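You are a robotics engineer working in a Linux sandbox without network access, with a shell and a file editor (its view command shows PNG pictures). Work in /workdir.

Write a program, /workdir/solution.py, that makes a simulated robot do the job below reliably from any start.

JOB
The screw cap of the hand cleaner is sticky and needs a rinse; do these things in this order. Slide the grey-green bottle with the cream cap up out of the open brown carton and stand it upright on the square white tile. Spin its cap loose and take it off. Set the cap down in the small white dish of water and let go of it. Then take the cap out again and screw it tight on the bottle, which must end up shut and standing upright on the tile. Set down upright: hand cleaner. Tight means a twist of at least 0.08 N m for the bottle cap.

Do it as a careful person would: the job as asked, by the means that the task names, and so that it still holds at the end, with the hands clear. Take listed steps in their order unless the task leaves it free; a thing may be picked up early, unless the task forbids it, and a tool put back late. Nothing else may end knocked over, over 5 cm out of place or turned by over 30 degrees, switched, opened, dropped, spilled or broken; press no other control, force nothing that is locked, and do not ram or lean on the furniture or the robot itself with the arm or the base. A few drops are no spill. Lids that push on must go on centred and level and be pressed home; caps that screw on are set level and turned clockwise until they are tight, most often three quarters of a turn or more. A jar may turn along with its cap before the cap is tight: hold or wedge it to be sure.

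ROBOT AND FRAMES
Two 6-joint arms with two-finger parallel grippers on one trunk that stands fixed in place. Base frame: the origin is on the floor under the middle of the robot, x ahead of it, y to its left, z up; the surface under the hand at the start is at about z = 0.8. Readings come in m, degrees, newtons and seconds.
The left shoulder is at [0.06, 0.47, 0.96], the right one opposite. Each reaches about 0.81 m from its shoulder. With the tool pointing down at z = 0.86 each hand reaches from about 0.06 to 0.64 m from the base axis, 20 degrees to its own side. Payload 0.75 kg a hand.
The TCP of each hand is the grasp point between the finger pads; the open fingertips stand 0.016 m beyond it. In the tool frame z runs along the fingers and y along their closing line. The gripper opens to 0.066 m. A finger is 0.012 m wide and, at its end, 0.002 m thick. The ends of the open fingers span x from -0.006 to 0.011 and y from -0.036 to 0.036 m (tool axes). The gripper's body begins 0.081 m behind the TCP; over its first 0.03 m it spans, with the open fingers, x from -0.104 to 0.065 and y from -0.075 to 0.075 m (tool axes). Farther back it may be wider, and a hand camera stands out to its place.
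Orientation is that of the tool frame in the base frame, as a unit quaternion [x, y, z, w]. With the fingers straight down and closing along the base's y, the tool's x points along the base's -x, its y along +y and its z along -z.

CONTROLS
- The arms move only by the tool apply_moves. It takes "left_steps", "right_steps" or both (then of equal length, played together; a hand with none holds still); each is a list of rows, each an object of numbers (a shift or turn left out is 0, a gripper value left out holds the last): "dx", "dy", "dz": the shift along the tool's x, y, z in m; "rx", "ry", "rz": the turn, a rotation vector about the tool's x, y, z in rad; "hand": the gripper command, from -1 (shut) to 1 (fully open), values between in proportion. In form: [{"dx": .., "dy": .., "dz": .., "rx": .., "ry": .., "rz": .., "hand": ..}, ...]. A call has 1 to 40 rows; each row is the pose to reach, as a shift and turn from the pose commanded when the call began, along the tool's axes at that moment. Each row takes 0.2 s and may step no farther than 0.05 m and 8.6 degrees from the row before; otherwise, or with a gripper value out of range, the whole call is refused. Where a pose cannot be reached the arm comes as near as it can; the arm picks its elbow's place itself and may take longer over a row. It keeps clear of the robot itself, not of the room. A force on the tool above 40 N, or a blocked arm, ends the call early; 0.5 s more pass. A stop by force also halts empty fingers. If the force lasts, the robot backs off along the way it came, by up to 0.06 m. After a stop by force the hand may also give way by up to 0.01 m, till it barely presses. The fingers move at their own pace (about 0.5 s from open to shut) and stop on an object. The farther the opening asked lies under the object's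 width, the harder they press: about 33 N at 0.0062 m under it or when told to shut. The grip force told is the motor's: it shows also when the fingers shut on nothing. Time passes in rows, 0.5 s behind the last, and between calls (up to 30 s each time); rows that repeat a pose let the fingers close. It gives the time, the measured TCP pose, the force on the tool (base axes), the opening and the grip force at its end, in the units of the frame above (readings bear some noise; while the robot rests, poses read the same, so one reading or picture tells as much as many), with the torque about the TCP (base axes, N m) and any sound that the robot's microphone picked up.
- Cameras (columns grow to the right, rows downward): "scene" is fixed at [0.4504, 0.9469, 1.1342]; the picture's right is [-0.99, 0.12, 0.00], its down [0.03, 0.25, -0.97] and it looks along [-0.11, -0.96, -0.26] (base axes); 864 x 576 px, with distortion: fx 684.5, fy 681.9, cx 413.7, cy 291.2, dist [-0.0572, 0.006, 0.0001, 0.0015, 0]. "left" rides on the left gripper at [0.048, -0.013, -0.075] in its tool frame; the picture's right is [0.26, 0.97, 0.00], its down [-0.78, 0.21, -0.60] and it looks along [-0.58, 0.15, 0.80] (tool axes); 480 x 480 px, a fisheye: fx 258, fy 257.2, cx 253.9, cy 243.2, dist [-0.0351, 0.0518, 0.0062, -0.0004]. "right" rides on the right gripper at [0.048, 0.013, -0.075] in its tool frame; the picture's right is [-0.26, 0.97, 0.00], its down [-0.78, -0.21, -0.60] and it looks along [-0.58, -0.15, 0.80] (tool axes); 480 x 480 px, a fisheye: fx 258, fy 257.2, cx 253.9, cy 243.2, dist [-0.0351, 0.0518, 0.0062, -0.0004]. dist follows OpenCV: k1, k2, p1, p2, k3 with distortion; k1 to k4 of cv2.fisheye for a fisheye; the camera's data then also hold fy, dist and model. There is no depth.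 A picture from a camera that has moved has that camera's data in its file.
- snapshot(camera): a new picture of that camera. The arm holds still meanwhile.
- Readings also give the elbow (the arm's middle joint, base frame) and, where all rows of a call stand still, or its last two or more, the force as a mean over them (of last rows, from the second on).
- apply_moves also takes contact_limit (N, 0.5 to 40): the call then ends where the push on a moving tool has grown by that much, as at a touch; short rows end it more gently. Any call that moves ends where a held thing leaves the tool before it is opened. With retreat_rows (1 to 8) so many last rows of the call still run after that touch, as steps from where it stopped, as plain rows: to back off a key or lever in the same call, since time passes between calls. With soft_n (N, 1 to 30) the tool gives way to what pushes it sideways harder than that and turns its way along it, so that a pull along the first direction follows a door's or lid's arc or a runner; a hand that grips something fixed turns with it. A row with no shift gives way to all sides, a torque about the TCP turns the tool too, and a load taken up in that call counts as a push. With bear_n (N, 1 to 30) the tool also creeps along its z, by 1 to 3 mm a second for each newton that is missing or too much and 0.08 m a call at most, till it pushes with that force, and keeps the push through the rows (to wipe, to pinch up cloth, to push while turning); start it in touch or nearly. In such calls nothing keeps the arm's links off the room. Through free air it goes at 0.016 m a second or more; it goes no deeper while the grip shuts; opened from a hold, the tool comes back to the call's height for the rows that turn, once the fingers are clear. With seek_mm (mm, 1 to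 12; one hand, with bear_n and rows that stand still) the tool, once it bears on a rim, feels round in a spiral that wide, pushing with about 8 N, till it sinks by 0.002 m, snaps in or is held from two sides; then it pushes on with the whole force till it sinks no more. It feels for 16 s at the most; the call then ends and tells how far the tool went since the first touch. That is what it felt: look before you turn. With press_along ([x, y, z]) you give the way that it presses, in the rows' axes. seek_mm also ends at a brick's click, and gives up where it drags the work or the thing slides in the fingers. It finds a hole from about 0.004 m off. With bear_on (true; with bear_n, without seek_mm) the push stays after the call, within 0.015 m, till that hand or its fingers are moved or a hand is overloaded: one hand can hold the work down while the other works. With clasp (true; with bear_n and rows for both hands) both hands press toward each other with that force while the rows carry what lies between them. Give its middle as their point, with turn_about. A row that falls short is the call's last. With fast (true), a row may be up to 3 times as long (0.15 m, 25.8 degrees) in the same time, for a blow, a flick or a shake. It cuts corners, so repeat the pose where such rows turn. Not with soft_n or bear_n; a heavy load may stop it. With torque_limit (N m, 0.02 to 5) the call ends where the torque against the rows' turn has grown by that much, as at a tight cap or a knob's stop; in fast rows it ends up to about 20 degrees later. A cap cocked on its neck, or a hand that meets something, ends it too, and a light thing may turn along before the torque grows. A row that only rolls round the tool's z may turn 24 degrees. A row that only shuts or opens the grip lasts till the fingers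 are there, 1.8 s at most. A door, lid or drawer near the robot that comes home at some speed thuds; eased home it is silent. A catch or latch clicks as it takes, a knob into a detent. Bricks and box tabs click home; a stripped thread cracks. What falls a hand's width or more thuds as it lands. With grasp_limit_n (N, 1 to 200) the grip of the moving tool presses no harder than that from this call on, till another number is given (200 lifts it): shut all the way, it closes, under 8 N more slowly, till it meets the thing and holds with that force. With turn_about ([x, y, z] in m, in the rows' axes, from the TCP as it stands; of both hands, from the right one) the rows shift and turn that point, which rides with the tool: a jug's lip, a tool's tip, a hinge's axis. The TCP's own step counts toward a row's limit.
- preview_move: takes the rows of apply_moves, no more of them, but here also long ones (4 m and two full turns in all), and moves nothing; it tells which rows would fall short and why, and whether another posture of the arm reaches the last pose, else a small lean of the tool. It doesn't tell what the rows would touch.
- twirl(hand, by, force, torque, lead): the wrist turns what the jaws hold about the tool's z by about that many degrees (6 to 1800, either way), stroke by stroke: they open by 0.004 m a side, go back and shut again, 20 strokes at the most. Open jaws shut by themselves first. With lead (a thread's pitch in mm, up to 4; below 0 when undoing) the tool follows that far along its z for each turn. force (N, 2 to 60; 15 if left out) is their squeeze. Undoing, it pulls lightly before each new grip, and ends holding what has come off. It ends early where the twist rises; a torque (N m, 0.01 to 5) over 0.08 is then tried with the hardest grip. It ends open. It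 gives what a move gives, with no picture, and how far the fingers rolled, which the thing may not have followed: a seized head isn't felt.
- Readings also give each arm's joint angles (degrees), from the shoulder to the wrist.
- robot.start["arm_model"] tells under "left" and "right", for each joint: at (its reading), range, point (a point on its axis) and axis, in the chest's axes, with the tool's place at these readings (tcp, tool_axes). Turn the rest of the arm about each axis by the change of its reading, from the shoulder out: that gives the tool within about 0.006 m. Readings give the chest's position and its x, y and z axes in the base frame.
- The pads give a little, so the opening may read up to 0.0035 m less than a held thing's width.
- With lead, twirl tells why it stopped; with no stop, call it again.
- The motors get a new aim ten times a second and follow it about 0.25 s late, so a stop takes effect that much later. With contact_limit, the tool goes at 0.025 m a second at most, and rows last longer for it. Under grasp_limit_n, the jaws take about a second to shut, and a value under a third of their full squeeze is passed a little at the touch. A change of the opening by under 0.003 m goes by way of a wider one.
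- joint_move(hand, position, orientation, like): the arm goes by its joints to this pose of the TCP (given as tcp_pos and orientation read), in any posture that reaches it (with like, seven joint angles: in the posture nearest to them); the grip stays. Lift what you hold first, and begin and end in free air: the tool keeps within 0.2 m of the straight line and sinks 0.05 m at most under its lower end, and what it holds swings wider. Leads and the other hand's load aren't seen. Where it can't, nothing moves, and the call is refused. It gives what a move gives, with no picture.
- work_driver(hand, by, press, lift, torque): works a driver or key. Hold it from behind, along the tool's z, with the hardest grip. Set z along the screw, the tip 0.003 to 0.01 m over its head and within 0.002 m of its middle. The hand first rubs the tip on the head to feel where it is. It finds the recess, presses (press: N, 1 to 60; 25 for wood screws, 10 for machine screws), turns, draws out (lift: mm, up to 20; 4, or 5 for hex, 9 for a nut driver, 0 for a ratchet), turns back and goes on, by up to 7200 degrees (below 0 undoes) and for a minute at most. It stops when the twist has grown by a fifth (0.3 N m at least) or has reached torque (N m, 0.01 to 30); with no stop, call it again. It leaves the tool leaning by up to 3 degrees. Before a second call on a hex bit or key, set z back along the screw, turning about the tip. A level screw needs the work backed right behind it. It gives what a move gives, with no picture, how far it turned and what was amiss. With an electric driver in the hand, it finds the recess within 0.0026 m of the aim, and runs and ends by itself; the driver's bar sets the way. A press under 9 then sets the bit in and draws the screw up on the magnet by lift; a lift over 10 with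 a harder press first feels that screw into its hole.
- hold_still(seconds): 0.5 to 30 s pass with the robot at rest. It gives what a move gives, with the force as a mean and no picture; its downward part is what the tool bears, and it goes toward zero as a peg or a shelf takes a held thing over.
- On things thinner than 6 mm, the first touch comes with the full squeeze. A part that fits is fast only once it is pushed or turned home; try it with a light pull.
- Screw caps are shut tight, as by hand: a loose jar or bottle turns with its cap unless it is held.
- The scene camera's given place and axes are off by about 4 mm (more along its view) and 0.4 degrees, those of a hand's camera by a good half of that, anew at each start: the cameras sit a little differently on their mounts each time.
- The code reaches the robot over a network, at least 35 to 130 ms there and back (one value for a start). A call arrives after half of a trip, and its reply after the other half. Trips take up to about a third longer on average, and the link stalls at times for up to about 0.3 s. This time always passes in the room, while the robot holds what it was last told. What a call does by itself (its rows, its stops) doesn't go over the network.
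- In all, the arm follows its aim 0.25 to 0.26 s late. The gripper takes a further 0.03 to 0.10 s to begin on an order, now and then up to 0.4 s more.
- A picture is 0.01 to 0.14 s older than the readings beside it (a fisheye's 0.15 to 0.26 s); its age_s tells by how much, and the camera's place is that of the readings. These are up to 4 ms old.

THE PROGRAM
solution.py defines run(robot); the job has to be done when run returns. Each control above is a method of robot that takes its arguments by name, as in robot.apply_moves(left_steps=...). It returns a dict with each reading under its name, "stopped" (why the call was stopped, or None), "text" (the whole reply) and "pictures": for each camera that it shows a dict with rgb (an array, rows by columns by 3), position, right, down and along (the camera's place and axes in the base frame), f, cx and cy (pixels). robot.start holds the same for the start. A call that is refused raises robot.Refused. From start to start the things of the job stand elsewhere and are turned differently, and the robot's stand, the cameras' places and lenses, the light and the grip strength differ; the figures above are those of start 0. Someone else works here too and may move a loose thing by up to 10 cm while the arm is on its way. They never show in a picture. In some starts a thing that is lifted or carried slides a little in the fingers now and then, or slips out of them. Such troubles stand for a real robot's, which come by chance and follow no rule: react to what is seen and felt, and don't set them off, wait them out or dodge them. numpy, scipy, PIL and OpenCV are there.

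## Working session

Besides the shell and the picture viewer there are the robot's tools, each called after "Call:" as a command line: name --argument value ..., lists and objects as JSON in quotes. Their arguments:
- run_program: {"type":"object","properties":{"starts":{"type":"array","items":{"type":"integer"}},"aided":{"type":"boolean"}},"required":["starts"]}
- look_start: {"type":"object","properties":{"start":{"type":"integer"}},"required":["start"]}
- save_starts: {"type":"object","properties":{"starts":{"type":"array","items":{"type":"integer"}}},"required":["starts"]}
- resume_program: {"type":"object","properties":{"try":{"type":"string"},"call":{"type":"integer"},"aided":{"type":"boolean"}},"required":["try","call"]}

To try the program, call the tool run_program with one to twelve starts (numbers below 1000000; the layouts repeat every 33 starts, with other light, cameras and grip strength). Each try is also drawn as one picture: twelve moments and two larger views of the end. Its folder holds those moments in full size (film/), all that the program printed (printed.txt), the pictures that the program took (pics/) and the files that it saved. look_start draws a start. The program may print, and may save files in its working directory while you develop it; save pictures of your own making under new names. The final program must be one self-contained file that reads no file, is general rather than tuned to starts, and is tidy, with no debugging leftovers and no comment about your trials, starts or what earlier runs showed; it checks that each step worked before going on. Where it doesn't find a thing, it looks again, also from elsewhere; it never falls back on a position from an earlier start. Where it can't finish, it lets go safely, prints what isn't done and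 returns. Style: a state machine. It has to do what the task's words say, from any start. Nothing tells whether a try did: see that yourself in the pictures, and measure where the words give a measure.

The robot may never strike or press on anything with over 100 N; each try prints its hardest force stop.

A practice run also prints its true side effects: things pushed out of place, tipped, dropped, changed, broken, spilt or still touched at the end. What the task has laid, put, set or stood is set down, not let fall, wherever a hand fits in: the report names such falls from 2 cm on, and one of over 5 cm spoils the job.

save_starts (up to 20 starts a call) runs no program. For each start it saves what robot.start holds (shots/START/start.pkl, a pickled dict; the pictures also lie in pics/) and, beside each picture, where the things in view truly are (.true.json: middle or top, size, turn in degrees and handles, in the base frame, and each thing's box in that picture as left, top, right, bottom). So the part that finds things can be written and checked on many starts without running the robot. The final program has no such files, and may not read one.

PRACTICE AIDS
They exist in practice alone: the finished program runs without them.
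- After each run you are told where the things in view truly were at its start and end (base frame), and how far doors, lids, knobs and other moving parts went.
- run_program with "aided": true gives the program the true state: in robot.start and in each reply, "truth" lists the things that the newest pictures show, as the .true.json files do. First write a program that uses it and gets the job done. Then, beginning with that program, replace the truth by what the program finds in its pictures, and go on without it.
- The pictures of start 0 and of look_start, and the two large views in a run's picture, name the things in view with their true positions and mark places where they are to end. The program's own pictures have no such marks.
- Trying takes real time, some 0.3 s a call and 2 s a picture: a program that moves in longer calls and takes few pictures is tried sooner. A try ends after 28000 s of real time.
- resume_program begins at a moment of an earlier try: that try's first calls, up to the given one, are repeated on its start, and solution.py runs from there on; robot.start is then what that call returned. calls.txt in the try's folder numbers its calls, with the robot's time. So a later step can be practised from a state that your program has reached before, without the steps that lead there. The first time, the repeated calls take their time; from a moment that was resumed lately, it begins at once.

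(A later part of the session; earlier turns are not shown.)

```bash
cd /workdir/dev; wc -l p*.py; cat p0_head.py; cat p2_arm.py
```

```text
   46 p0_head.py
  239 p1_vision.py
  175 p2_arm.py
  539 p3_job.py
   34 p9_dev.py
    8 plot.py
 1041 total
"""Rinses the screw cap of the hand cleaner.

The left hand does the work, guided by its own camera: each thing is found by laying a model of its
outline on the picture's edges. The bottle is kept from turning by pressing it onto the tile while the
cap is twisted. The right hand only watches the tile.
"""
import cv2
import numpy as np
from scipy.spatial.transform import Rotation

UP = np.array([0.0, 0.0, 1.0])


def unit(vectors):
    return vectors / np.maximum(np.linalg.norm(vectors, axis=-1, keepdims=True), 1e-9)


def turn(vector):
    return Rotation.from_rotvec(vector).as_matrix()


def rotvec(matrix):
    return Rotation.from_matrix(matrix).as_rotvec()


def spin(degrees, axis=UP):
    return turn(np.radians(degrees) * axis)


def wrap(degrees):
    return (degrees + 180) % 360 - 180


def angle_between(a, b):
    return np.degrees(np.arccos(np.clip(unit(a) @ unit(b), -1, 1)))


def align(a, b):
    """The smallest turn that takes direction a to direction b."""
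    return spin(angle_between(a, b), unit(np.cross(a, b)))


def tool_axes(heading, lean):
    """Tool frame that closes level and points down, leaned toward the heading (degrees)."""
    return spin(heading) @ turn([0, -np.radians(lean), 0]) @ np.diag([-1.0, 1.0, -1.0])


JOINTS = [0, 1, 3, 4, 5, 6]
STIFFNESS = np.array([4.0, 3.3, 6.0, 1.0, 1.0, 1.0])
ROW_KEYS = ("dx", "dy", "dz", "rx", "ry", "rz")
WRIST_TO_TCP, REACH, LOADED_REACH, SLIGHT_TILT = 0.2, 0.57, 0.555, np.radians(1)


class Trouble(Exception):
    """A step did not work out."""


def require(condition, complaint):
    if not condition:
        raise Trouble(complaint)


class Link:
    """The robot, with its latest readings."""

    def __init__(self, robot):
        self.robot, self.reading = robot, robot.start

    def call(self, name, **args):
        self.reading = getattr(self.robot, name)(**args)
        DEV.call(name, self.reading)  #dev
        return self.reading

    def snapshot(self, camera):
        reply = self.robot.snapshot(camera=camera)
        DEV.snap(camera, reply)  #dev
        return reply["pictures"][camera]


class Arm:
    def __init__(self, link, side):
        self.link, self.side, self.sign = link, side, 1 if side == "left" else -1
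        start = link.robot.start
        model, chest, axes = start["arm_model"][side], np.array(start["chest position"]), np.array(start["chest axes"])
        self.zero = np.array(model["at"])[JOINTS]
        self.points = np.array(model["point"])[JOINTS] @ axes + chest
        self.axes = np.array(model["axis"])[JOINTS] @ axes
        self.axes /= np.linalg.norm(self.axes, axis=1)[:, None]
        self.home = np.array(model["tcp"]) @ axes + chest, turn(rotvec((np.array(model["tool_axes"]) @ axes).T))
        self.shoulder = self.points[1]
        self.lag, self.aim, self.mount = np.zeros(6), None, np.zeros(3)

    def read(self, name): return self.link.reading[f"{self.side}_{name}"]
    @property
    def pos(self): return np.array(self.read("tcp_pos"))
    @property
    def rot(self): return Rotation.from_quat(self.read("orientation")).as_matrix()
    @property
    def joints(self): return self.inverse(self.pos, self.rot, np.array(self.read("joint angles"))[JOINTS])
    def azimuth(self, p): return np.degrees(np.arctan2(p[1] - self.shoulder[1], p[0] - self.shoulder[0]))
    def distance(self, p): return np.linalg.norm((p - self.shoulder)[:2])
    def frame(self, p, lean): return tool_axes(self.azimuth(p), lean)
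    def stretch(self, p, R): return np.linalg.norm(p - WRIST_TO_TCP * R[:, 2] - self.shoulder)
    def heading(self, R): return np.degrees(np.arctan2(-R[0, 1], R[1, 1]))

    def calibrate(self, data):
        """Finds how the hand camera sits on its mount from where the fingers show in its picture."""
        picture, edges = Picture(data), FINGER_EDGES + [0, self.read("width") / 2, 0]
        fingers = Wire(np.vstack([edges, edges * [1, -1, 1]]), 0.0015)
        pos, _, score = locate(picture, fingers, self.pos, self.rot, 0.0025, 0.05, 0.05, 900)
        if score > 0.7:
            self.mount = picture.axes @ (self.pos - pos)
        say('mount', self.mount * 1000, score)  #dev
        return score > 0.7

    def dead_band(self, p, R):
        wrist = p - WRIST_TO_TCP * R[:, 2] - self.shoulder
        return np.array([0.14, 0.35 + 1.8 * np.hypot(*wrist[:2]), 0.24, 0.0, 0.18, 0.0])

    def forward(self, q):
        R, t, axes, points = np.eye(3), np.zeros(3), [], []
        for axis, point, step in zip(self.axes, self.points, turn(self.axes * np.radians(q - self.zero)[:, None])):
            axes.append(R @ axis)
            points.append(R @ point + t)
            t, R = t + R @ (point - step @ point), R @ step
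        p = R @ self.home[0] + t
        return p, R @ self.home[1], np.vstack([np.cross(axes, p - np.array(points)).T, WRIST_TO_TCP * np.array(axes).T])

    def inverse(self, p, R, q):
        for _ in range(5):
            p0, R0, J = self.forward(q)
            q = q + np.degrees(np.linalg.solve(J.T @ J + 1e-4 * np.eye(6), J.T @ np.r_[p - p0, WRIST_TO_TCP * rotvec(R @ R0.T)]))
        return q

    def row(self, base, p, R, q, lead):
        """The row that asks for a pose with the joints led by some degrees, and the pose thus commanded."""
        plain_p, plain_R, _ = self.forward(q)
        lead_p, lead_R, _ = self.forward(q + lead)
        aim = p + lead_p - plain_p, lead_R @ plain_R.T @ R
        step = np.r_[base[1].T @ (aim[0] - base[0]), rotvec(base[1].T @ aim[1])]
        return dict(zip(ROW_KEYS, map(float, step))), aim

    def move(self, p, R, step=0.02, swing=6.0, grip=None, **options):
        """A straight move. Each joint is led by its dead band, which is taken up before the tool sets off."""
        p0, R0, q = self.pos, self.rot, self.joints
        shift, swung = np.asarray(p) - p0, rotvec(R @ R0.T)
        count = int(np.clip(np.ceil(max(np.linalg.norm(shift) / step, np.degrees(np.linalg.norm(swung)) / swing)), 2, 36))
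        base, lag, rows = self.forward(q + self.lag)[:2], self.lag.copy(), []
        for k in range(1, count + 1):
            way_p, way_R = p0 + shift * k / count, turn(swung * k / count) @ R0
            before, q = q, self.inverse(way_p, way_R, q)
            way, band = np.sign(q - before), self.dead_band(way_p, way_R)
            slack = way * np.maximum(band - way * lag, 0) * np.clip(np.abs(q - before) * count / 0.06 - 0.5, 0, 1)
            if k == 1 and np.abs(slack).max() > 0.5:
                rows += [self.row(base, p0, R0, before, lag + share * slack)[0] for share in (0.5, 1)]
                lag += slack
            else:
                lag += np.clip(slack, -1.4, 1.4)
            rows.append(self.row(base, way_p, way_R, q, lag)[0])
        rows = [row if grip is None else {**row, "hand": float(grip)} for row in rows + rows[-1:] * 2]
        reply = self.link.call("apply_moves", **{f"{self.side}_steps": rows}, **options)
        self.lag = np.clip(q + lag - self.joints, -band, band) * (reply["stopped"] is None)
        require(not reply["stopped"], "the arm was stopped")

    def travel(self, p, R, **options):
        """A long move; the turn is split so that the wrist rolls the way its range allows."""
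        p0, R0 = self.pos, self.rot
        h0, h1 = self.heading(R0), self.heading(R)
        total = wrap(h1 - self.azimuth(p)) + self.azimuth(p) - wrap(h0 - self.azimuth(p0)) - self.azimuth(p0)
        tilt = rotvec(spin(-h1) @ R @ R0.T @ spin(h0))
        legs = int(abs(total) // 100) + 1
        for f in np.arange(1, legs + 1) / legs:
            self.move(p0 + f * (p - p0), spin(h0 + f * total) @ turn(f * tilt) @ spin(-h0) @ R0, **options)

    def spare_shoulder(self, q, angle):
        """The shift and tilt of the pose at joints q that let the sticky shoulder stay at this angle."""
        J = self.forward(q)[2]
        weighted, step = J * np.array([1, 1, 1, 0.05, 0.05, 1])[:, None], np.radians(angle - q[1])
        others = np.linalg.lstsq(weighted * [1, 0, 1, 1, 1, 1], -weighted[:, 1] * step, rcond=None)[0]
        change = J @ others + J[:, 1] * step
        return change[:3], change[3:] / WRIST_TO_TCP

    def trim(self, p, R, **options):
        """A small correction that leaves out the shoulder where a slight tilt can stand in for it."""
        shift, tilt = self.spare_shoulder(self.inverse(p, R, self.joints), self.joints[1])
        if np.linalg.norm(tilt) < SLIGHT_TILT:
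            p, R = p + shift, turn(tilt) @ R
        self.move(p, R, **options)

    def settle(self, p, R, tol=0.001, tries=4, **options):
        for k in range(tries):
            error = (self.pos - p) * [1, 1, 0.6]
            off = np.degrees(np.linalg.norm(rotvec(self.rot @ R.T)))
            if np.linalg.norm(error) < tol and off < 1.3:
                break
            go = self.trim if np.linalg.norm(error) < 0.006 and off < 3 else self.move
            go(p, R, **options)

    def anchor(self):
        """Begins a run of open-loop rows. The force read in free air shows how shoulder and elbow are preloaded."""
        self.anchored = q = self.joints
        _, R, J = self.forward(q)
        self.aim = self.forward(q + self.lag)[:2]
        self.preload = self.read("wrist_force") @ (np.cross(J[3:].T, R[:, 2]).T - J[:3]) * [0, 1, 1, 0, 0, 0]

    def play(self, poses, push):
        """Open-loop rows through (position, frame, share of the downward push, grip)."""
        rows, q, base = [], self.joints, self.aim
        for p, R, share, grip in poses:
            q = self.inverse(p, R, q)
            shift, tilt = self.spare_shoulder(q, self.anchored[1])
            part = SLIGHT_TILT / max(np.linalg.norm(tilt), SLIGHT_TILT)
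            p, R = p + part * shift, turn(part * tilt) @ R
            torques = -self.forward(q)[2][2] * (push * np.array([0, 1, 1.3, 1, 1, 0]) + [0, 2.5, 0, 0, 0, 0])
            row, self.aim = self.row(base, p, R, q, self.lag + share * (torques - self.preload) / STIFFNESS)
            rows.append({**row, "hand": float(grip)})
        require(not self.link.call("apply_moves", **{f"{self.side}_steps": rows})["stopped"], "the arm was stopped")

    def grip(self, value, rows=3, **options):
        return self.link.call("apply_moves", **{f"{self.side}_steps": [{"hand": float(value)}] * rows}, **options)
```

```bash
cd /workdir/dev; sed -n 1,420p p3_job.py
```

```text
TABLE, TILE_TOP, CAP_HEIGHT, CAP_OVER_FOOT, CAP_OVER_DISH_FOOT = 0.8, 0.806, 0.937, 0.132, 0.0115
WORK_AREA = (0.28, -0.28), (0.7, 0.56)
SCENE = [("scene", None, 0, 0)]
POSTS = {"left": [("left", (0.33, 0.33, 1.15), -50, 28), ("left", (0.38, 0.3, 1.2), -70, 25)],
         "right": [("right", (0.28, -0.18, 1.15), 58, 35), ("right", (0.3, -0.1, 1.2), 62, 25)]}
LOOKOUTS = [("left", (0.36, 0.26, 1.1), -8, 18), ("left", (0.34, 0.14, 1.1), -25, 18), ("left", (0.33, 0.37, 1.06), 10, 12)]
SIDE_GRASP, TOP_GRASP, DISH_GRASP = np.array([[0.005, 0.0, 0.009], [0.0008, 0.0, 0.012], [0.0025, 0.0, 0.012]])
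OPEN, AJAR, NARROW, SHUT = 1.0, 0.6, -0.04, -1.0
LONG, SHORT, LIGHT = 72, 28, 5
LIFT, ON_TILE, PATIENCE = 0.105, 0.038, 5
GRIPPER = np.array([(x, y, z) for xs, ys, zs in (((-0.027, 0, 0.027), (-0.05, 0.05), (-0.05,)),
                                                 ((-0.02, 0.02), (-0.075, -0.05, -0.025, 0.025, 0.05, 0.075), (-0.07, -0.095)),
                                                 ((0.04, 0.063), (-0.025, 0.0), (-0.07, -0.092)),
                                                 ((-0.06, -0.08, -0.1, -0.122), (-0.025, 0.025), (-0.09, -0.13)))
                    for x in xs for y in ys for z in zs])


class Job:
    """The state machine: each state is a method that returns the next one."""

    def __init__(self, robot):
        self.link = Link(robot)
        self.arms = {side: Arm(self.link, side) for side in ("left", "right")}
        self.arm, self.level = self.arms["left"], np.eye(3)
        self.load, self.cap_state, self.setbacks = None, "tight", 0
        self.freed = self.stood = self.rinsed = False

    # Seeing

    def view(self, arm=None):
        arm = arm or self.arm
        picture = Picture(self.link.snapshot(arm.side), arm.mount)
        for side in (1, -1):
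            picture.hide((FINGER + [0, arm.read("width") / 2, 0]) * [1, side, 1] @ arm.rot.T + arm.pos)
        if self.load is CAP and arm is self.arm:
            picture.hide(CAP_HULL @ align(UP, arm.rot @ self.held_axis).T + self.carried)
        return picture

    def visit(self, side, place, heading, lean):
        arm, frame = self.arms[side], tool_axes(heading, lean)
        if np.linalg.norm(arm.pos - place) > 0.02 or np.linalg.norm(rotvec(arm.rot @ frame.T)) > 0.1:
            arm.travel(np.array(place), frame, step=0.03, grip=SHUT if self.load and arm is self.arm else OPEN)
        return arm

    def views(self, viewpoints):
        for viewpoint in viewpoints:
            yield Picture(self.link.snapshot("scene")) if viewpoint in SCENE else self.view(self.visit(*viewpoint))

    def track(self, picture, shape, pos, rot, shift, tilt, least=0.35):
        """The pose of a thing that lies close to where it is expected."""
        pos, rot, score = locate(picture, shape, pos, rot, shift, tilt, draws=600 if np.max(shift) < 0.005 else 3000)
        DEV.see(self, picture, shape, pos, rot, score)  #dev
        require(score > least, "lost sight of what the hand works on")
        return pos, rot

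    def scan(self, picture, shape, height, least, near=None):
        """The pose of a thing anywhere in the work area or round a place; None if it does not show."""
        low, high = WORK_AREA if near is None else (near[:2] - 0.12, near[:2] + 0.12)
        if shape is TILE:
            picture.hide_carton()
        pos, rot, score = search(picture, shape, (*low, height), high)
        DEV.see(self, picture, shape, pos, rot, score, 'scan')  #dev
        return (pos, rot) if score > least else None

    def spot_bottle(self):
        found = self.scan(self.view(), BODY if self.cap_state == "off" else BOTTLE, CAP_HEIGHT, 0.52, self.bottle)
        require(found, "the bottle is not where it was")
        self.bottle, self.level = found[0], align(UP, found[1][:, 2])

    def see_parts(self, shift=0.003, gap=None):
        """The cap's offset from its tight place on the bottle; with a gap, both are known to share an axis."""
        load, self.load = self.load, None
        picture, self.load = self.view(), load
        if gap is not None:
            self.bottle, rot = self.track(picture, capped(gap), self.bottle, self.level, shift, 1.5)
            self.level, self.cap = align(UP, rot[:, 2]), self.bottle + gap * rot[:, 2]
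        self.cap, rot = self.track(picture, CAP, self.cap, self.level, 0.003, 0.3)
        picture.hide(CAP_HULL @ rot.T + self.cap)
        self.bottle, _ = self.track(picture, BODY, self.bottle, self.level, shift, 0.3)
        say('  gap', (self.cap - self.bottle) @ self.level * 1000)  #dev
        return (self.cap - self.bottle) @ self.level

    # Hand

    @property
    def up(self):
        return self.level[:, 2]

    @property
    def carried(self):
        return self.arm.pos + self.arm.rot @ self.held

    def in_hand(self, point):
        return self.arm.rot.T @ (point - self.arm.pos)

    def holding(self):
        return 0.018 < self.arm.read("width") < 0.028

    def check_load(self):
        require(self.holding(), f"the {'cap' if self.load is CAP else 'bottle'} slipped out of the fingers")

    def take(self, load, centre, up):
        """Shuts the fingers and notes how the load lies in them and where it can be put back."""
        self.held, self.held_axis = self.in_hand(centre) * [1, 0, 1], up @ self.arm.rot
        self.arm.grip(SHUT)
        require(self.holding(), "the fingers missed the cap")
        self.load, self.rest = load, (self.arm.pos, self.arm.rot)

    def let_go(self, opening):
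        self.arm.grip(opening)
        self.load = None

    def put_back(self):
        """Takes the load to where it last had support."""
        arm, (place, frame) = self.arm, self.rest
        if np.linalg.norm((arm.pos - place)[:2]) > 0.025:
            height = max(arm.pos[2], 1.0)
            arm.move(np.r_[arm.pos[:2], height], arm.rot)
            arm.travel(np.r_[place[:2], height], frame)
        arm.move(place, frame, step=0.008)

    def back_off(self):
        """Leaves the work along the fingers, then inward and up."""
        arm = self.arm
        if arm.pos[2] < 1.0:
            arm.move(arm.pos - 0.04 * arm.rot[:, 2], arm.rot, step=0.012)
            inward = unit((arm.shoulder - arm.pos)[:2]) * np.clip(arm.distance(arm.pos) - 0.33, 0, 0.09)
            arm.move(np.r_[arm.pos[:2] + inward, max(arm.pos[2], 1.01)], arm.rot)

    def over(self, cap, roll=0.0):
        """The most upright tool frame that reaches a grasp from above at this place; if rolled, through a whole stroke."""
        for lean in range(40):
            frame = self.level @ tool_axes(self.arm.azimuth(cap) + roll, lean)
            if self.arm.stretch(cap - frame @ TOP_GRASP, frame) < np.interp(abs(roll), [0, LONG / 2], [REACH, LOADED_REACH]):
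                break
        return frame

    def beside(self, cap, goal):
        """A leaning tool frame that can carry the bottle to the goal, turned aside so that the wrist stays bent."""
        arm = self.arm
        for lean in range(40, 79):
            frames = [self.level @ tool_axes(arm.azimuth(place) + arm.sign * aside, lean) for place, aside in ((cap, 15), (goal, 25))]
            if max(arm.stretch(place + LIFT * self.up - frame @ SIDE_GRASP, frame)
                   for place, frame in zip((cap, goal), frames)) < LOADED_REACH - 0.01:
                break
        return frames[0]

    def cap_upright(self, place, roll):
        """The tool frame, rolled so far from the arm's heading, in which the held cap is upright."""
        down = tool_axes(0, 0)
        return spin(self.arm.azimuth(place) + roll) @ align(down @ self.held_axis, UP) @ down

    def centre_on_cap(self, rise, roll):
        """Brings the open fingers round the cap on the bottle; gives how far it stands above its tight place."""
        for _ in range(5):
            frame = self.over(self.bottle + rise * UP, roll)
            self.arm.settle(self.cap - frame @ TOP_GRASP, frame, tol=0.0013, tries=3, swing=8, grip=AJAR)
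            gap = self.see_parts(gap=np.clip((self.cap - self.bottle) @ self.up, 0, 0.007))[2]
            if np.linalg.norm((self.in_hand(self.cap) - TOP_GRASP) * [0.9, 1, 1]) < 0.0022:
                break
        return gap

    def gauge_skew(self, sweep):
        """Finds how the readings' error changes as the hand swings round the cap: shift and tilt per degree."""
        ends = []
        for roll in (sweep / 2, -sweep / 2):
            self.centre_on_cap(0.004, roll)
            ends.append(np.r_[self.bottle, rotvec(self.level)])
        self.skew = (ends[0] - ends[1]) / sweep
        say('  skew', self.skew[:3] * 72000, np.degrees(self.skew[3:]) * 72)  #dev

    def stroke(self, sweep, push):
        """Grips the cap, presses the bottle onto the tile, twists by the sweep and lets go; gives the twist felt."""
        arm = self.arm
        arm.anchor()
        centre, frame = self.cap, arm.rot
        start = centre - frame @ (self.in_hand(centre) * [1, 0, 1])

        def at(share):
            skew = share * sweep * self.skew
            swing = turn(skew[3:]) @ spin(share * sweep, self.up)
            return centre + skew[:3] + swing @ (start - centre), swing @ frame

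        arm.play([(*at(0), share, SHUT) for share in (0, 0, 0, 0, 0.25, 0.5, 0.75, 1, 1, 1)], push)
        require(self.holding(), "the fingers missed the cap")
        f0 = np.array(arm.read('wrist_force')); p0 = arm.pos - start; DEV.peek(self, 'pressed')  #dev
        arm.play([(*at(min(k / 9, 1)), 1, SHUT) for k in range(1, 13)], push)
        twist = np.sign(sweep) * arm.rot[:, 2] @ arm.read("ft_torque")
        say('  twisted', sweep, push, twist, np.array(arm.read('wrist_force')).round(), p0 * 1000, (arm.pos - at(1)[0]) * 1000, round(angle_between(-frame[:, 2], self.up))); DEV.peek(self, 'turned')  #dev
        arm.play([(*at(1), share, SHUT) for share in (0.66, 0.33, 0)] + [(*at(1), 0, AJAR)] * 3, push)
        return twist

    def inset(self):
        """The place on the tile, from its middle, that brings a far bottle nearer to the twisting arm."""
        left = self.arms["left"]
        wish = unit((left.shoulder - self.tile) * [1, 1, 0]) * max(left.distance(self.tile) - 0.51, 0) * (not self.rinsed)
        return self.tile_rot @ np.clip(wish @ self.tile_rot, -0.025, 0.025) * [1, 1, 0]

    def off_spot(self, picture, centre, rot, rise=0.0):
        """Where the bottle's foot is from the tile's middle, given how high over the tile it is."""
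        level = align(UP, self.tile_rot[:, 2])
        eye, foot = ((point - self.tile) @ level for point in (picture.eye, centre - CAP_OVER_FOOT * rot[:, 2]))
        return (eye + (foot - eye) * (eye[2] - rise) / (eye[2] - foot[2])) * [1, 1, 0]

    def miss(self, rise):
        """How far the hovering bottle is from over its place on the tile, as the idle hand or the scene camera sees it."""
        side, place, _, _ = POSTS["right" if self.arm.side == "left" else "left"][0]
        bearing = np.degrees(np.arctan2(*(self.carried - place)[1::-1]))
        for picture in self.views([(side, place, bearing + 8 * self.arm.sign, 38)] + SCENE):
            centre, rot, score = locate(picture, WHOLE_BODY, self.carried, np.eye(3), 0.02, 3, draws=5000)
            DEV.see(self, picture, WHOLE_BODY, centre, rot, score)  #dev
            picture.hide(BOTTLE_HULL @ rot.T + centre)
            tile = score > 0.55 and self.scan(picture, TILE, TILE_TOP, 0.6, self.tile)
            if tile:
                self.tile, self.tile_rot = tile
                return self.inset() - self.off_spot(picture, centre, rot, rise)
        return np.zeros(3)

    # States

    def prepare(self):
        for side, arm in self.arms.items():
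            if not arm.calibrate(self.link.robot.start["pictures"][side]):
                self.visit(*POSTS[side][0]).calibrate(self.link.snapshot(side))
        return self.survey

    def survey(self):
        """With both hands drawn back, sees where the bottle stands and picks the step that is due."""
        near, far = (POSTS[side] for side in (("left", "right") if self.freed and not self.load else ("right", "left")))
        self.visit(*POSTS["right"][0]), self.visit(*POSTS["left"][0])
        for picture in self.views([near[0], far[0], *SCENE, near[1], far[1]]):
            bottle = self.scan(picture, WHOLE_BODY if self.freed else BOTTLE, CAP_HEIGHT, 0.58)
            if bottle:
                picture.hide(BOTTLE_HULL @ bottle[1].T + bottle[0])
                tile = self.scan(picture, TILE, TILE_TOP, 0.6)
                if tile:
                    break
        else:
            raise Trouble("cannot find the bottle and the tile")
        self.visit(*POSTS["right"][0]), self.visit(*POSTS["left"][0])
        (self.tile, self.tile_rot), self.bottle, self.level = tile, np.r_[bottle[0][:2], CAP_HEIGHT], np.eye(3)
        foot = self.off_spot(picture, *bottle)
        say('  off tile', np.abs(foot @ self.tile_rot)[:2].max() * 1000, foot * 1000, 'true', DEV.off_tile())  #dev
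        self.stood = np.abs(foot @ self.tile_rot)[:2].max() < ON_TILE
        if not self.stood and self.cap_state == "tight":
            self.errand = self.inset() - foot
            self.arm = min(self.arms.values(), key=lambda arm: max(arm.distance(self.bottle), arm.distance(self.bottle + self.errand)))
            self.setbacks += self.freed
            require(self.setbacks <= PATIENCE, "the bottle does not stay on the tile")
            return self.pick_bottle
        self.arm = self.arms["left"]
        return None if self.rinsed and self.cap_state == "tight" else self.face_bottle

    def pick_bottle(self):
        arm, self.spot = self.arm, self.bottle + self.errand
        for back, rise, shift, tilt in [(0.15, 0.03, 0, 0), (0.06, 0.005, 0.008, 2), (0.015, 0, 0.005, 1)] + [(0, 0, 0.004, 1)] * 4:
            frame = self.beside(self.bottle, np.r_[self.spot[:2], self.bottle[2]])
            goal = self.bottle - frame @ (SIDE_GRASP + [0, 0, back]) + rise * UP
            arm.travel(goal, frame, grip=OPEN)
            arm.settle(goal, frame, tries=1 if back else 3)
            if not shift:
                self.spot_bottle()
                continue
            self.bottle, rot = self.track(self.view(), BOTTLE, self.bottle, self.level, shift, tilt, 0.52)
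            self.level = align(UP, rot[:, 2])
            if not back and np.linalg.norm((self.in_hand(self.bottle) - SIDE_GRASP) * [1, 0.5, 0.7]) < 0.002:
                break
        self.take(BOTTLE, self.bottle, self.up)
        return self.lift_bottle

    def lift_bottle(self):
        arm, (start, frame) = self.arm, self.rest
        self.lift = 0.03 if self.freed else LIFT
        inward = unit((arm.shoulder - start) * [1, 1, 0]) * np.clip(arm.stretch(start + self.lift * self.up, frame) - LOADED_REACH, 0, 0.014)
        for share in (0.33, 1):
            arm.move(start + share * (self.lift * self.up + inward), frame, step=0.012)
            say('  lift', arm.read('width') * 1000, (arm.pos - start) * 1000, arm.stretch(arm.pos, arm.rot) * 1000)  #dev
            self.check_load()
        centre, rot = self.track(self.view(), BOTTLE, self.carried, self.level, 0.004, 2, 0.5)
        self.held, self.held_axis = self.in_hand(centre), rot[:, 2] @ arm.rot
        require((centre - self.bottle) @ self.up > self.lift - 0.015, "the bottle did not come up")
        return self.stand_bottle

    def stand_bottle(self):
        """The first carry is guided from outside; a later one shifts the bottle by what the survey saw."""
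        arm, guided = self.arm, not self.freed
        spot = np.r_[(self.spot if guided else self.bottle + self.errand)[:2], self.bottle[2] + 0.002]
        upright = align(arm.rot @ self.held_axis, self.up) @ arm.rot
        frame = spin(arm.azimuth(spot) + arm.sign * 25 - arm.heading(upright)) @ upright
        for rise in (self.lift, 0.03, 0.03, 0.03):
            arm.move(spot - frame @ self.held + rise * UP, frame, step=0.015)
            self.check_load()
            self.rest, self.freed = (spot - frame @ self.held, frame), True
            if not guided:
                break
            miss = self.miss(self.carried[2] - spot[2])
            say('  miss', miss * 1000, 'true', 'tile' in DEV.T and (np.subtract(DEV.T['tile']['centre'], DEV.T['bottle']['centre']) + self.inset()) * 1000, 'stretch', arm.stretch(arm.pos, arm.rot) * 1000)  #dev
            spot[:2] = (self.carried + miss)[:2]
            if rise < 0.04 and np.linalg.norm(miss) < 0.012:
                break
        for rise in (0.012, 0.003, -0.003, -0.009, -0.015, -0.021):
            before = arm.pos[2]
            arm.move(spot - frame @ self.held + rise * UP, frame, step=0.008)
            say('  down', rise * 1000, (self.carried - spot) * 1000, np.array(arm.read('wrist_force')))  #dev
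            self.check_load()
            if rise < 0 and before - arm.pos[2] < 0.003:
                break
        self.let_go(OPEN)
        self.back_off()
        return self.survey

    def face_bottle(self):
        arm = self.arm
        for rise, shift, tilt in [(0.08, 0, 0), (0.04, 0.006, 2)] + [(0.015, 0.004, 1)] * (not self.load):
            frame = self.over(self.bottle + rise * self.up)
            goal = self.bottle + rise * self.up - frame @ TOP_GRASP
            arm.travel(goal, frame)
            arm.settle(goal, frame, tries=1)
            if not shift:
                self.spot_bottle()
                continue
            self.bottle, rot = self.track(self.view(), BODY if self.cap_state == "off" else BOTTLE, self.bottle, self.level, shift, tilt, 0.5)
            self.level = align(UP, rot[:, 2])
        self.cap = self.bottle + 0.002 * (self.cap_state == "loose") * self.up
        if self.cap_state == "off":
            return self.seat_cap if self.load and self.rinsed else self.find_dish
        return self.spin_down if self.rinsed else self.unscrew

    def unscrew(self):
        """Short hard strokes break the cap loose, long light ones spin it up the thread."""
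        gap, free = 0, 0
        self.gauge_skew(LONG)
        for count in range(18):
            hard = gap < 0.0008 and count % 4 < 2
            sweep, push = (SHORT, min(22 + count, 26)) if hard else (LONG, LIGHT)
            gap = self.centre_on_cap(0.004, -sweep / 2)
            if self.cap_state == "tight":
                self.cap_state, self.tight_gap = "loose", np.clip(gap, -0.0003, 0.0003)
            gap -= self.tight_gap
            self.stroke(sweep, push)
            free += gap > 0.0023 and not hard
            if free == 2:
                return self.lift_cap
        raise Trouble("the cap does not come loose")

    def lift_cap(self):
        arm = self.arm
        self.centre_on_cap(0.016, 0)
        self.take(BOTTLE, self.cap, self.up)
        arm.move(arm.pos + 0.012 * self.up, arm.rot, step=0.005)
        require(self.holding(), "the cap slipped out of the fingers")
        self.cap = self.carried
        require(self.see_parts(0.006)[2] > 0.007, "the cap did not come off")
        self.load, self.cap_state, self.held = CAP, "off", self.in_hand(self.cap)
        frame = self.over(self.bottle + 0.05 * UP)
        arm.move(self.bottle + 0.05 * UP - frame @ self.held, frame)
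        return self.seat_cap if self.rinsed else self.find_dish

    def find_dish(self):
        arm = self.arm
        self.dish_place = next(filter(None, (self.scan(picture, DISH, TABLE, 0.7) for picture in self.views(LOOKOUTS + SCENE))), None)
        require(self.dish_place, "cannot find the dish")
        self.dish = self.dish_place[0]
        outward = unit((self.dish - arm.shoulder) * [1, 1, 0])
        arm.travel(np.r_[(self.dish - 0.09 * outward)[:2], 1.0], arm.frame(self.dish, 30))
        picture = self.view()
        found = self.scan(picture, DISH, TABLE, 0.65, self.dish)
        require(found, "the dish is not where it was")
        self.dish, rot = found
        walls = picture.ground(picture.cabinet(), self.dish, rot[:, 2]) - self.dish
        walls = walls[np.abs(np.linalg.norm(walls, axis=1) - 0.14) < 0.1, :2]
        swing = spin(arm.azimuth(self.dish) - arm.azimuth(self.bottle))
        self.dish_level = swing @ self.level @ swing.T
        self.porch = np.r_[(self.dish - 0.09 * outward)[:2], 1.0]

        def frame(roll, tip):
            return spin(tip, np.cross(outward, UP)) @ self.cap_upright(self.dish, roll)

        def room(roll, tip):
            body = (GRIPPER - self.held) @ frame(roll, tip).T
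            to_bottle = np.linalg.norm(body[:, :2] + (self.dish - self.bottle)[:2], axis=1).min() - 0.035
            to_walls = np.linalg.norm(body[:, None, :2] - walls, axis=2).min(initial=1)
            to_reach = 0.03 + 2 * (REACH - arm.stretch(self.dish + 0.085 * UP, frame(roll, tip)))
            slant = angle_between(-frame(roll, tip)[:, 2], UP)
            return min(0.03, to_bottle, to_walls, to_reach) - 2e-5 * abs(roll) - 3e-4 * tip - 1e-3 * max(slant - 12, 0)

        choice = max(((roll, tip) for roll in range(-160, 161, 5) for tip in (0, 4, 8, 12)), key=lambda option: room(*option))
        self.dish_frame = self.dish_level @ frame(*choice)
        say('  room', choice, room(*choice) * 1000, len(walls), len(walls) and walls[np.linalg.norm(walls, axis=1).argmin()] * 1000, 'slant', angle_between(-self.dish_frame[:, 2], UP))  #dev
        arm.travel(self.porch, self.dish_frame)
        return self.dip_cap

    def dip_cap(self):
        arm, frame, up = self.arm, self.dish_frame, self.dish_level[:, 2]
        depth = (CAP_OVER_DISH_FOOT + 0.011 * np.radians(angle_between(frame @ self.held_axis, up))) * up
        aside = 0.012 * (frame[:, 2] - (frame[:, 2] @ up) * up)
        for rise, shift, least in ((0.075, 0.012, 0.55), (0.035, 0.005, 0.45), (0.01, 0.004, 0.35)):
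            goal = self.dish + depth + aside + rise * up - frame @ self.held
            arm.move(goal, frame, step=0.012)
            arm.settle(goal, frame, tol=0.0015, tries=2)
            self.check_load()
            self.dish, _ = self.track(self.view(), DISH, self.dish, self.dish_level, shift, 0.7, least)
        self.rest = self.dish + depth + aside - 0.001 * up - frame @ self.held, frame
        arm.move(*self.rest, step=0.004)
        self.cap = self.carried - ((self.carried - self.dish) @ up - CAP_OVER_DISH_FOOT) * up
        say('  dipped', (self.carried - self.dish) * 1000, np.array(arm.read('wrist_force')), arm.read('width') * 1000)  #dev
        self.let_go(NARROW)
        arm.move(arm.pos + 0.04 * up, frame, step=0.008)
        return self.fetch_cap

    def fetch_cap(self):
        arm, frame, up = self.arm, self.dish_frame, self.dish_level[:, 2]
        clearance = 0.008 * np.radians(angle_between(-frame[:, 2], up))
        for rise in (None, 0.015, clearance, clearance, clearance):
            if rise is not None:
                arm.settle(self.cap + rise * up - frame @ DISH_GRASP, frame, tries=3)
            self.cap, _ = self.track(self.view(), CAP_TOP, self.cap, self.dish_level, np.array([0.004, 0.004, 0.0004]), 0.3)
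            self.rinsed = True
            if rise == clearance and np.linalg.norm((self.in_hand(self.cap + rise * up) - DISH_GRASP) * [1, 0.6, 0.7]) < 0.002:
```

```bash
cd /workdir/dev; sed -n 420,540p p3_job.py; cat p9_dev.py; cat build.sh mk_resume.sh st.sh sm.sh
```

```text
            if rise == clearance and np.linalg.norm((self.in_hand(self.cap + rise * up) - DISH_GRASP) * [1, 0.6, 0.7]) < 0.002:
                break
        self.take(CAP, self.cap, unit(up - (up @ arm.rot[:, 1]) * arm.rot[:, 1]))
        arm.move(arm.pos + 0.075 * up, frame, step=0.008)
        self.check_load()
        arm.move(self.porch, frame, step=0.012)
        self.check_load()
        return self.face_bottle

    def seat_cap(self):
        """Centres the cap just over the neck and lowers it; each new try allows for how it drifted on the way down."""
        arm = self.arm
        frames = [self.level @ self.cap_upright(self.bottle, roll) for roll in (0, 50, -50, 100, -100, 150, -150)]
        frame = min(frames, key=lambda frame: max(arm.stretch(self.bottle + 0.028 * UP, frame), REACH))
        high = align(frame[:, 2], self.over(self.bottle + 0.045 * UP)[:, 2]) @ frame
        arm.travel(self.bottle + 0.045 * UP - high @ self.held, high)
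        say('  slant', angle_between(-frame[:, 2], UP), 'stretch', arm.stretch(self.bottle + 0.028 * UP, frame) * 1000)  #dev
        drift = np.zeros(2)

        def look(shift=0.003):
            self.check_load()
            self.cap = self.carried
            gap = self.see_parts(shift)
            self.held = self.in_hand(self.cap)
            return gap

        def hover(rise, shift):
            arm.settle(self.bottle + self.level @ np.r_[-drift, rise] - frame @ self.held, frame, tol=0.0006, tries=3)
            return look(shift)

        hover(0.026, 0.008)
        for _ in range(4):
            hover(0.017, 0.005)
            for _ in range(6):
                above = hover(0.0105, 0.003)
                if np.linalg.norm(above[:2] + drift) < 0.0009:
                    break
            arm.trim(arm.pos + (0.0015 - above[2]) * self.up, arm.rot, step=0.003)
            below = look()
            if below[2] < 0.0045 and np.linalg.norm(below[:2]) < 0.003:
                self.let_go(AJAR)
                self.cap_state = "loose"
                return self.spin_down
            say('  seat missed')  #dev
            drift = np.clip(0.7 * (below - above)[:2], -0.002, 0.002)
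        raise Trouble("the cap does not go onto the neck")

    def spin_down(self):
        """Long light strokes, until the cap is twice seen at the foot of the thread."""
        twists, home = [], 0
        self.gauge_skew(-LONG)
        for _ in range(11):
            gap = self.centre_on_cap(0.004, LONG / 2) - self.tight_gap
            if gap > 0.0045:
                return self.lift_cap
            twists.append(self.stroke(-LONG, LIGHT + 1))
            home += gap < 0.0007
            if home == 2:
                self.idle_twist = np.median(twists)
                return self.tighten
        raise Trouble("the cap does not screw down")

    def tighten(self):
        """Short hard strokes, until the twist has risen well over the idle one or the cap has long ceased to sink."""
        gaps, firm = [], 0
        for push in (16, 18, 20, 20):
            gaps.append(self.centre_on_cap(0.004, SHORT / 2) - self.tight_gap)
            firm += self.stroke(-SHORT, push) - self.idle_twist > 0.11
            if firm == 2:
                break
        require(np.mean(gaps) < 0.0008, "the cap is not down on the bottle")
        self.cap_state = "tight"
        self.let_go(OPEN)
        self.back_off()
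        return self.survey

    def recover(self):
        """Frees the hand, unless it has the cap, and starts over from a fresh look."""
        for arm in self.arms.values():
            arm.lag[:] = 0
        if self.load is BOTTLE and self.holding():
            self.put_back()
        if self.load is not CAP or not self.holding():
            self.let_go(NARROW if self.arm.pos[2] < 0.9 else OPEN)
        self.back_off()
        return self.survey

    def give_up(self):
        if self.load and self.holding():
            self.put_back()
        self.let_go(NARROW if self.arm.pos[2] < 0.9 else OPEN)
        self.back_off()

    def setback(self, trouble):
        self.setbacks += 1
        print(f"Setback: {trouble}.")
        say('SETBACK', trouble, traceback.format_exc() if not isinstance(trouble, Trouble) else ''); self.link.snapshot('scene'); self.link.snapshot(self.arm.side); say(DEV.state())  #dev
        if self.cap_state == 'off' and not self.holding(): return None  #dev
        return self.recover if self.setbacks <= PATIENCE else self.give_up if self.setbacks <= PATIENCE + 2 else None

    def report(self):
        steps = {"standing the bottle on the tile": self.stood, "rinsing the cap": self.rinsed,
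                 "shutting the bottle": self.cap_state == "tight"}
        missing = [step for step, done in steps.items() if not done]
        print("Not done: " + ", ".join(missing) + "." if missing else "The cap is rinsed and tight, and the bottle stands on the tile.")


def run(robot):
    job = Job(robot)
    DEV.truth(robot.start)  #dev
    state = job.prepare
    while state:
        try:
            say('==', state.__name__, job.arm.side, job.link.reading['time'])  #dev
            state = state()
        except (Trouble, robot.Refused, ValueError) as trouble:
            state = job.setback(trouble)
        except Exception: say(traceback.format_exc()); print(traceback.format_exc()); state = None  #dev
    job.report()
    DEV.save()  #dev
import pickle, time, traceback; np.set_printoptions(suppress=True, linewidth=200)
class Dev:
    def __init__(self): self.out = open('out.txt', 'w'); self.log = []; self.n = 0; self.T = {}; self.job = None; self.fits = []; self.r = None
    def say(self, *a): print(f'[{self.n}]', *[np.round(x, 1) if isinstance(x, np.ndarray) else round(x, 2) if isinstance(x, float) else x for x in a], file=self.out, flush=True)
    def truth(self, r):
        for t in r.get('truth', []):
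            k = {'hand cleaner bottle': 'bottle', 'bottle cap': 'cap', 'baking tile': 'tile', 'mixing dish': 'dish', 'open carton': 'carton'}.get(t['name'])
            if k and 'centre' in t:
                if k in ('tile', 'dish', 'carton') and k in self.T and np.linalg.norm(np.subtract(t['centre'], self.T[k]['centre'])) > 0.004: self.say('  !!MOVED', k, self.T[k]['centre'], t['centre'])
                self.T[k] = t
    def call(self, name, r):
        self.n += 1; self.r = r; self.log.append((self.n, name, {k: v for k, v in r.items() if k not in ('pictures', 'truth')}))
        x = ' | '.join(t for t in r['text'].split('\n') if 'joints allow' not in t and not t.startswith(('left_', 'right_', 'chest', 'time', 'stops so far')))
        if x.strip(): self.say('  !!', x[:260])
    def snap(self, cam, r):
        self.n += 1; self.truth(r); self.log.append((self.n, 'snap ' + cam, dict(truth=dict(self.T))))
    def state(self):
        f = lambda t: f"{np.round(np.array(t['centre']) * 1000).astype(int)} y{t['yaw']:.0f} t{t['tilt']}"
        return ' '.join(k[0].upper() + f(self.T[k]) for k in ('bottle', 'cap') if k in self.T)
    def fit(self, picture, shape, pos, rot, score):
        name = next((k for k, v in globals().items() if v is shape), 'BOTTLE')
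        self.fits.append((self.n, name, picture.eye, picture.axes, np.packbits(picture.free), pos, rot, score))
    def see(self, job, picture, shape, pos, rot, score, word='see'):
        if pos is None: return self.say('  ' + word, next((k for k, v in globals().items() if v is shape), 'BOTTLE'), 'nothing')
        self.fit(picture, shape, pos, rot, score); name = self.fits[-1][1]
        t = self.T.get({'TILE': 'tile', 'DISH': 'dish'}.get(name))
        self.say('  ' + word, name, score, (pos * 1000).round().astype(int), 'tilt', np.degrees(rotvec(align(UP, rot[:, 2])))[:2], 'hand', job.in_hand(pos) * 1000, t['centre'] if t else self.state())
    def off_tile(self):
        if 'tile' in self.T and 'bottle' in self.T: o = np.subtract(self.T['bottle']['centre'], self.T['tile']['centre']) * 1000; return f"{np.abs(o @ spin(self.T['tile']['yaw']))[:2].max():.0f} {o[:2].round()}"
    PEEK = True
    def peek(self, job, word):
        if self.PEEK: job.link.snapshot('scene'); b, c = (np.array(self.T[k]['centre']) * 1000 for k in ('bottle', 'cap')); self.say('   peek', word, c[:2].round().astype(int), (c - b)[:2].round().astype(int), self.T['bottle']['tilt'], self.T['bottle']['yaw'], self.T['cap']['yaw'])
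    def save(self): pickle.dump((self.log, self.fits), open('log.pkl', 'wb'))
DEV = Dev(); say = DEV.say
#!/bin/bash
cd /workdir/dev
if [ "$1" = final ]; then cat p0_head.py p1_vision.py p2_arm.py p3_job.py | grep -v '#dev$' > ../solution.py
else cat p0_head.py p1_vision.py p2_arm.py p9_dev.py p3_job.py > ../solution.py; fi
python -m py_compile ../solution.py && wc -l ../solution.py
#!/bin/bash
# mk_resume.sh RUN CALL "python lines that set job fields and state"
cd /workdir/dev; ./build.sh >/dev/null
python - "$1" "$2" "$3" <<'PY'
import sys,pickle,re,numpy as np
run,n=sys.argv[1],int(sys.argv[2]); D=f'/workdir/runs/{run}'
log,fits=pickle.load(open(D+'/log.pkl','rb')); txt=open(D+'/out.txt').read()
st=pickle.load(open('/workdir/shots/0/start.pkl','rb')); st={k:st[k] for k in ('arm_model','chest position','chest axes')}
rd=[e[2] for e in log if e[0]<=n and 'left_tcp_pos' in e[2]][-1]
M=[[float(x)/1000 for x in m.split()] for m in re.findall(r'mount \[(.*?)\]',txt)]
B=[f for f in fits if f[0]<=n and f[1] in('BOTTLE','BODY')][-1]; T=[f for f in fits if f[0]<=n and f[1]=='TILE'][-1]
s=open('/workdir/solution.py').read()
s=s.replace("    job = Job(robot)\n",f"    robot.start = {{**{st!r}, **{rd!r}, **robot.start}}\n    job = Job(robot)\n")
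pre=f"""job.arms['left'].mount, job.arms['right'].mount = np.array({M[:2]})
job.bottle = np.array({B[5].tolist()}); job.level = align(UP, np.array({B[6][:,2].tolist()})); job.cap = job.bottle; job.tight_gap = 0
job.tile, job.tile_rot = np.array({T[5].tolist()}), np.array({T[6].tolist()}); job.freed = job.stood = True
"""
s=s.replace("    state = job.prepare\n","".join("    "+l+"\n" for l in (pre+sys.argv[3]).split("\n")))
open('/workdir/solution.py','w').write(s)
PY
python -m py_compile ../solution.py
#!/bin/bash
grep -E '== (unscrew|tighten|lift_cap|spin_down|survey)|gap|twisted|SETBACK|see BODY|peek|skew' /workdir/runs/$1/out.txt | awk '/see BODY/{match($0,/B\[.*/); t=substr($0,RSTART); next} /gap/{sub(/\]/,""); g=$NF; next} /peek pressed/{$1="";$2="";$3=""; pp=$0; next} /peek turned/{$1="";$2="";$3=""; print "      ->", pp, "->", $0; next} /twisted/{print $0, "gap", g, t; next} {print}' | sed -E 's/ +/ /g; s/twisted //; s/\[([0-9]+) ([0-9]+) 871\]/\1,\2/; s/ C\[[^]]*\]//; s/ t0//g; s/\[ /[/g' | awk '/^ ->/{printf "%s",$0; next} {printf "\n%s",$0} END{print ""}'
#!/bin/bash
# compact summary of runs
for d in /workdir/runs/$1*; do echo -n "$(basename $d): "; grep -E '^\[[0-9]+\] (==|SETBACK|  off tile|  room|  !!MOVED)' $d/out.txt | sed -E 's/^\[([0-9]+)\] == ([a-z_]+) (.)[a-z]+ .*/\2@\1/; s/^\[([0-9]+)\] SETBACK (.*)/**\2@\1**/; s/^\[[0-9]+\]   off tile ([0-9]+).* true (.*)/(\1:\2)/; s/^\[[0-9]+\]   room (\([^)]*\)) (-?[0-9]+).*/room\1\2/; s/^\[[0-9]+\]   !!MOVED/MOVED/; s/prepare@0//; s/_bottle/B/; s/_cap/C/; s/ +/ /g' | tr '\n' ' '; echo; done
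```

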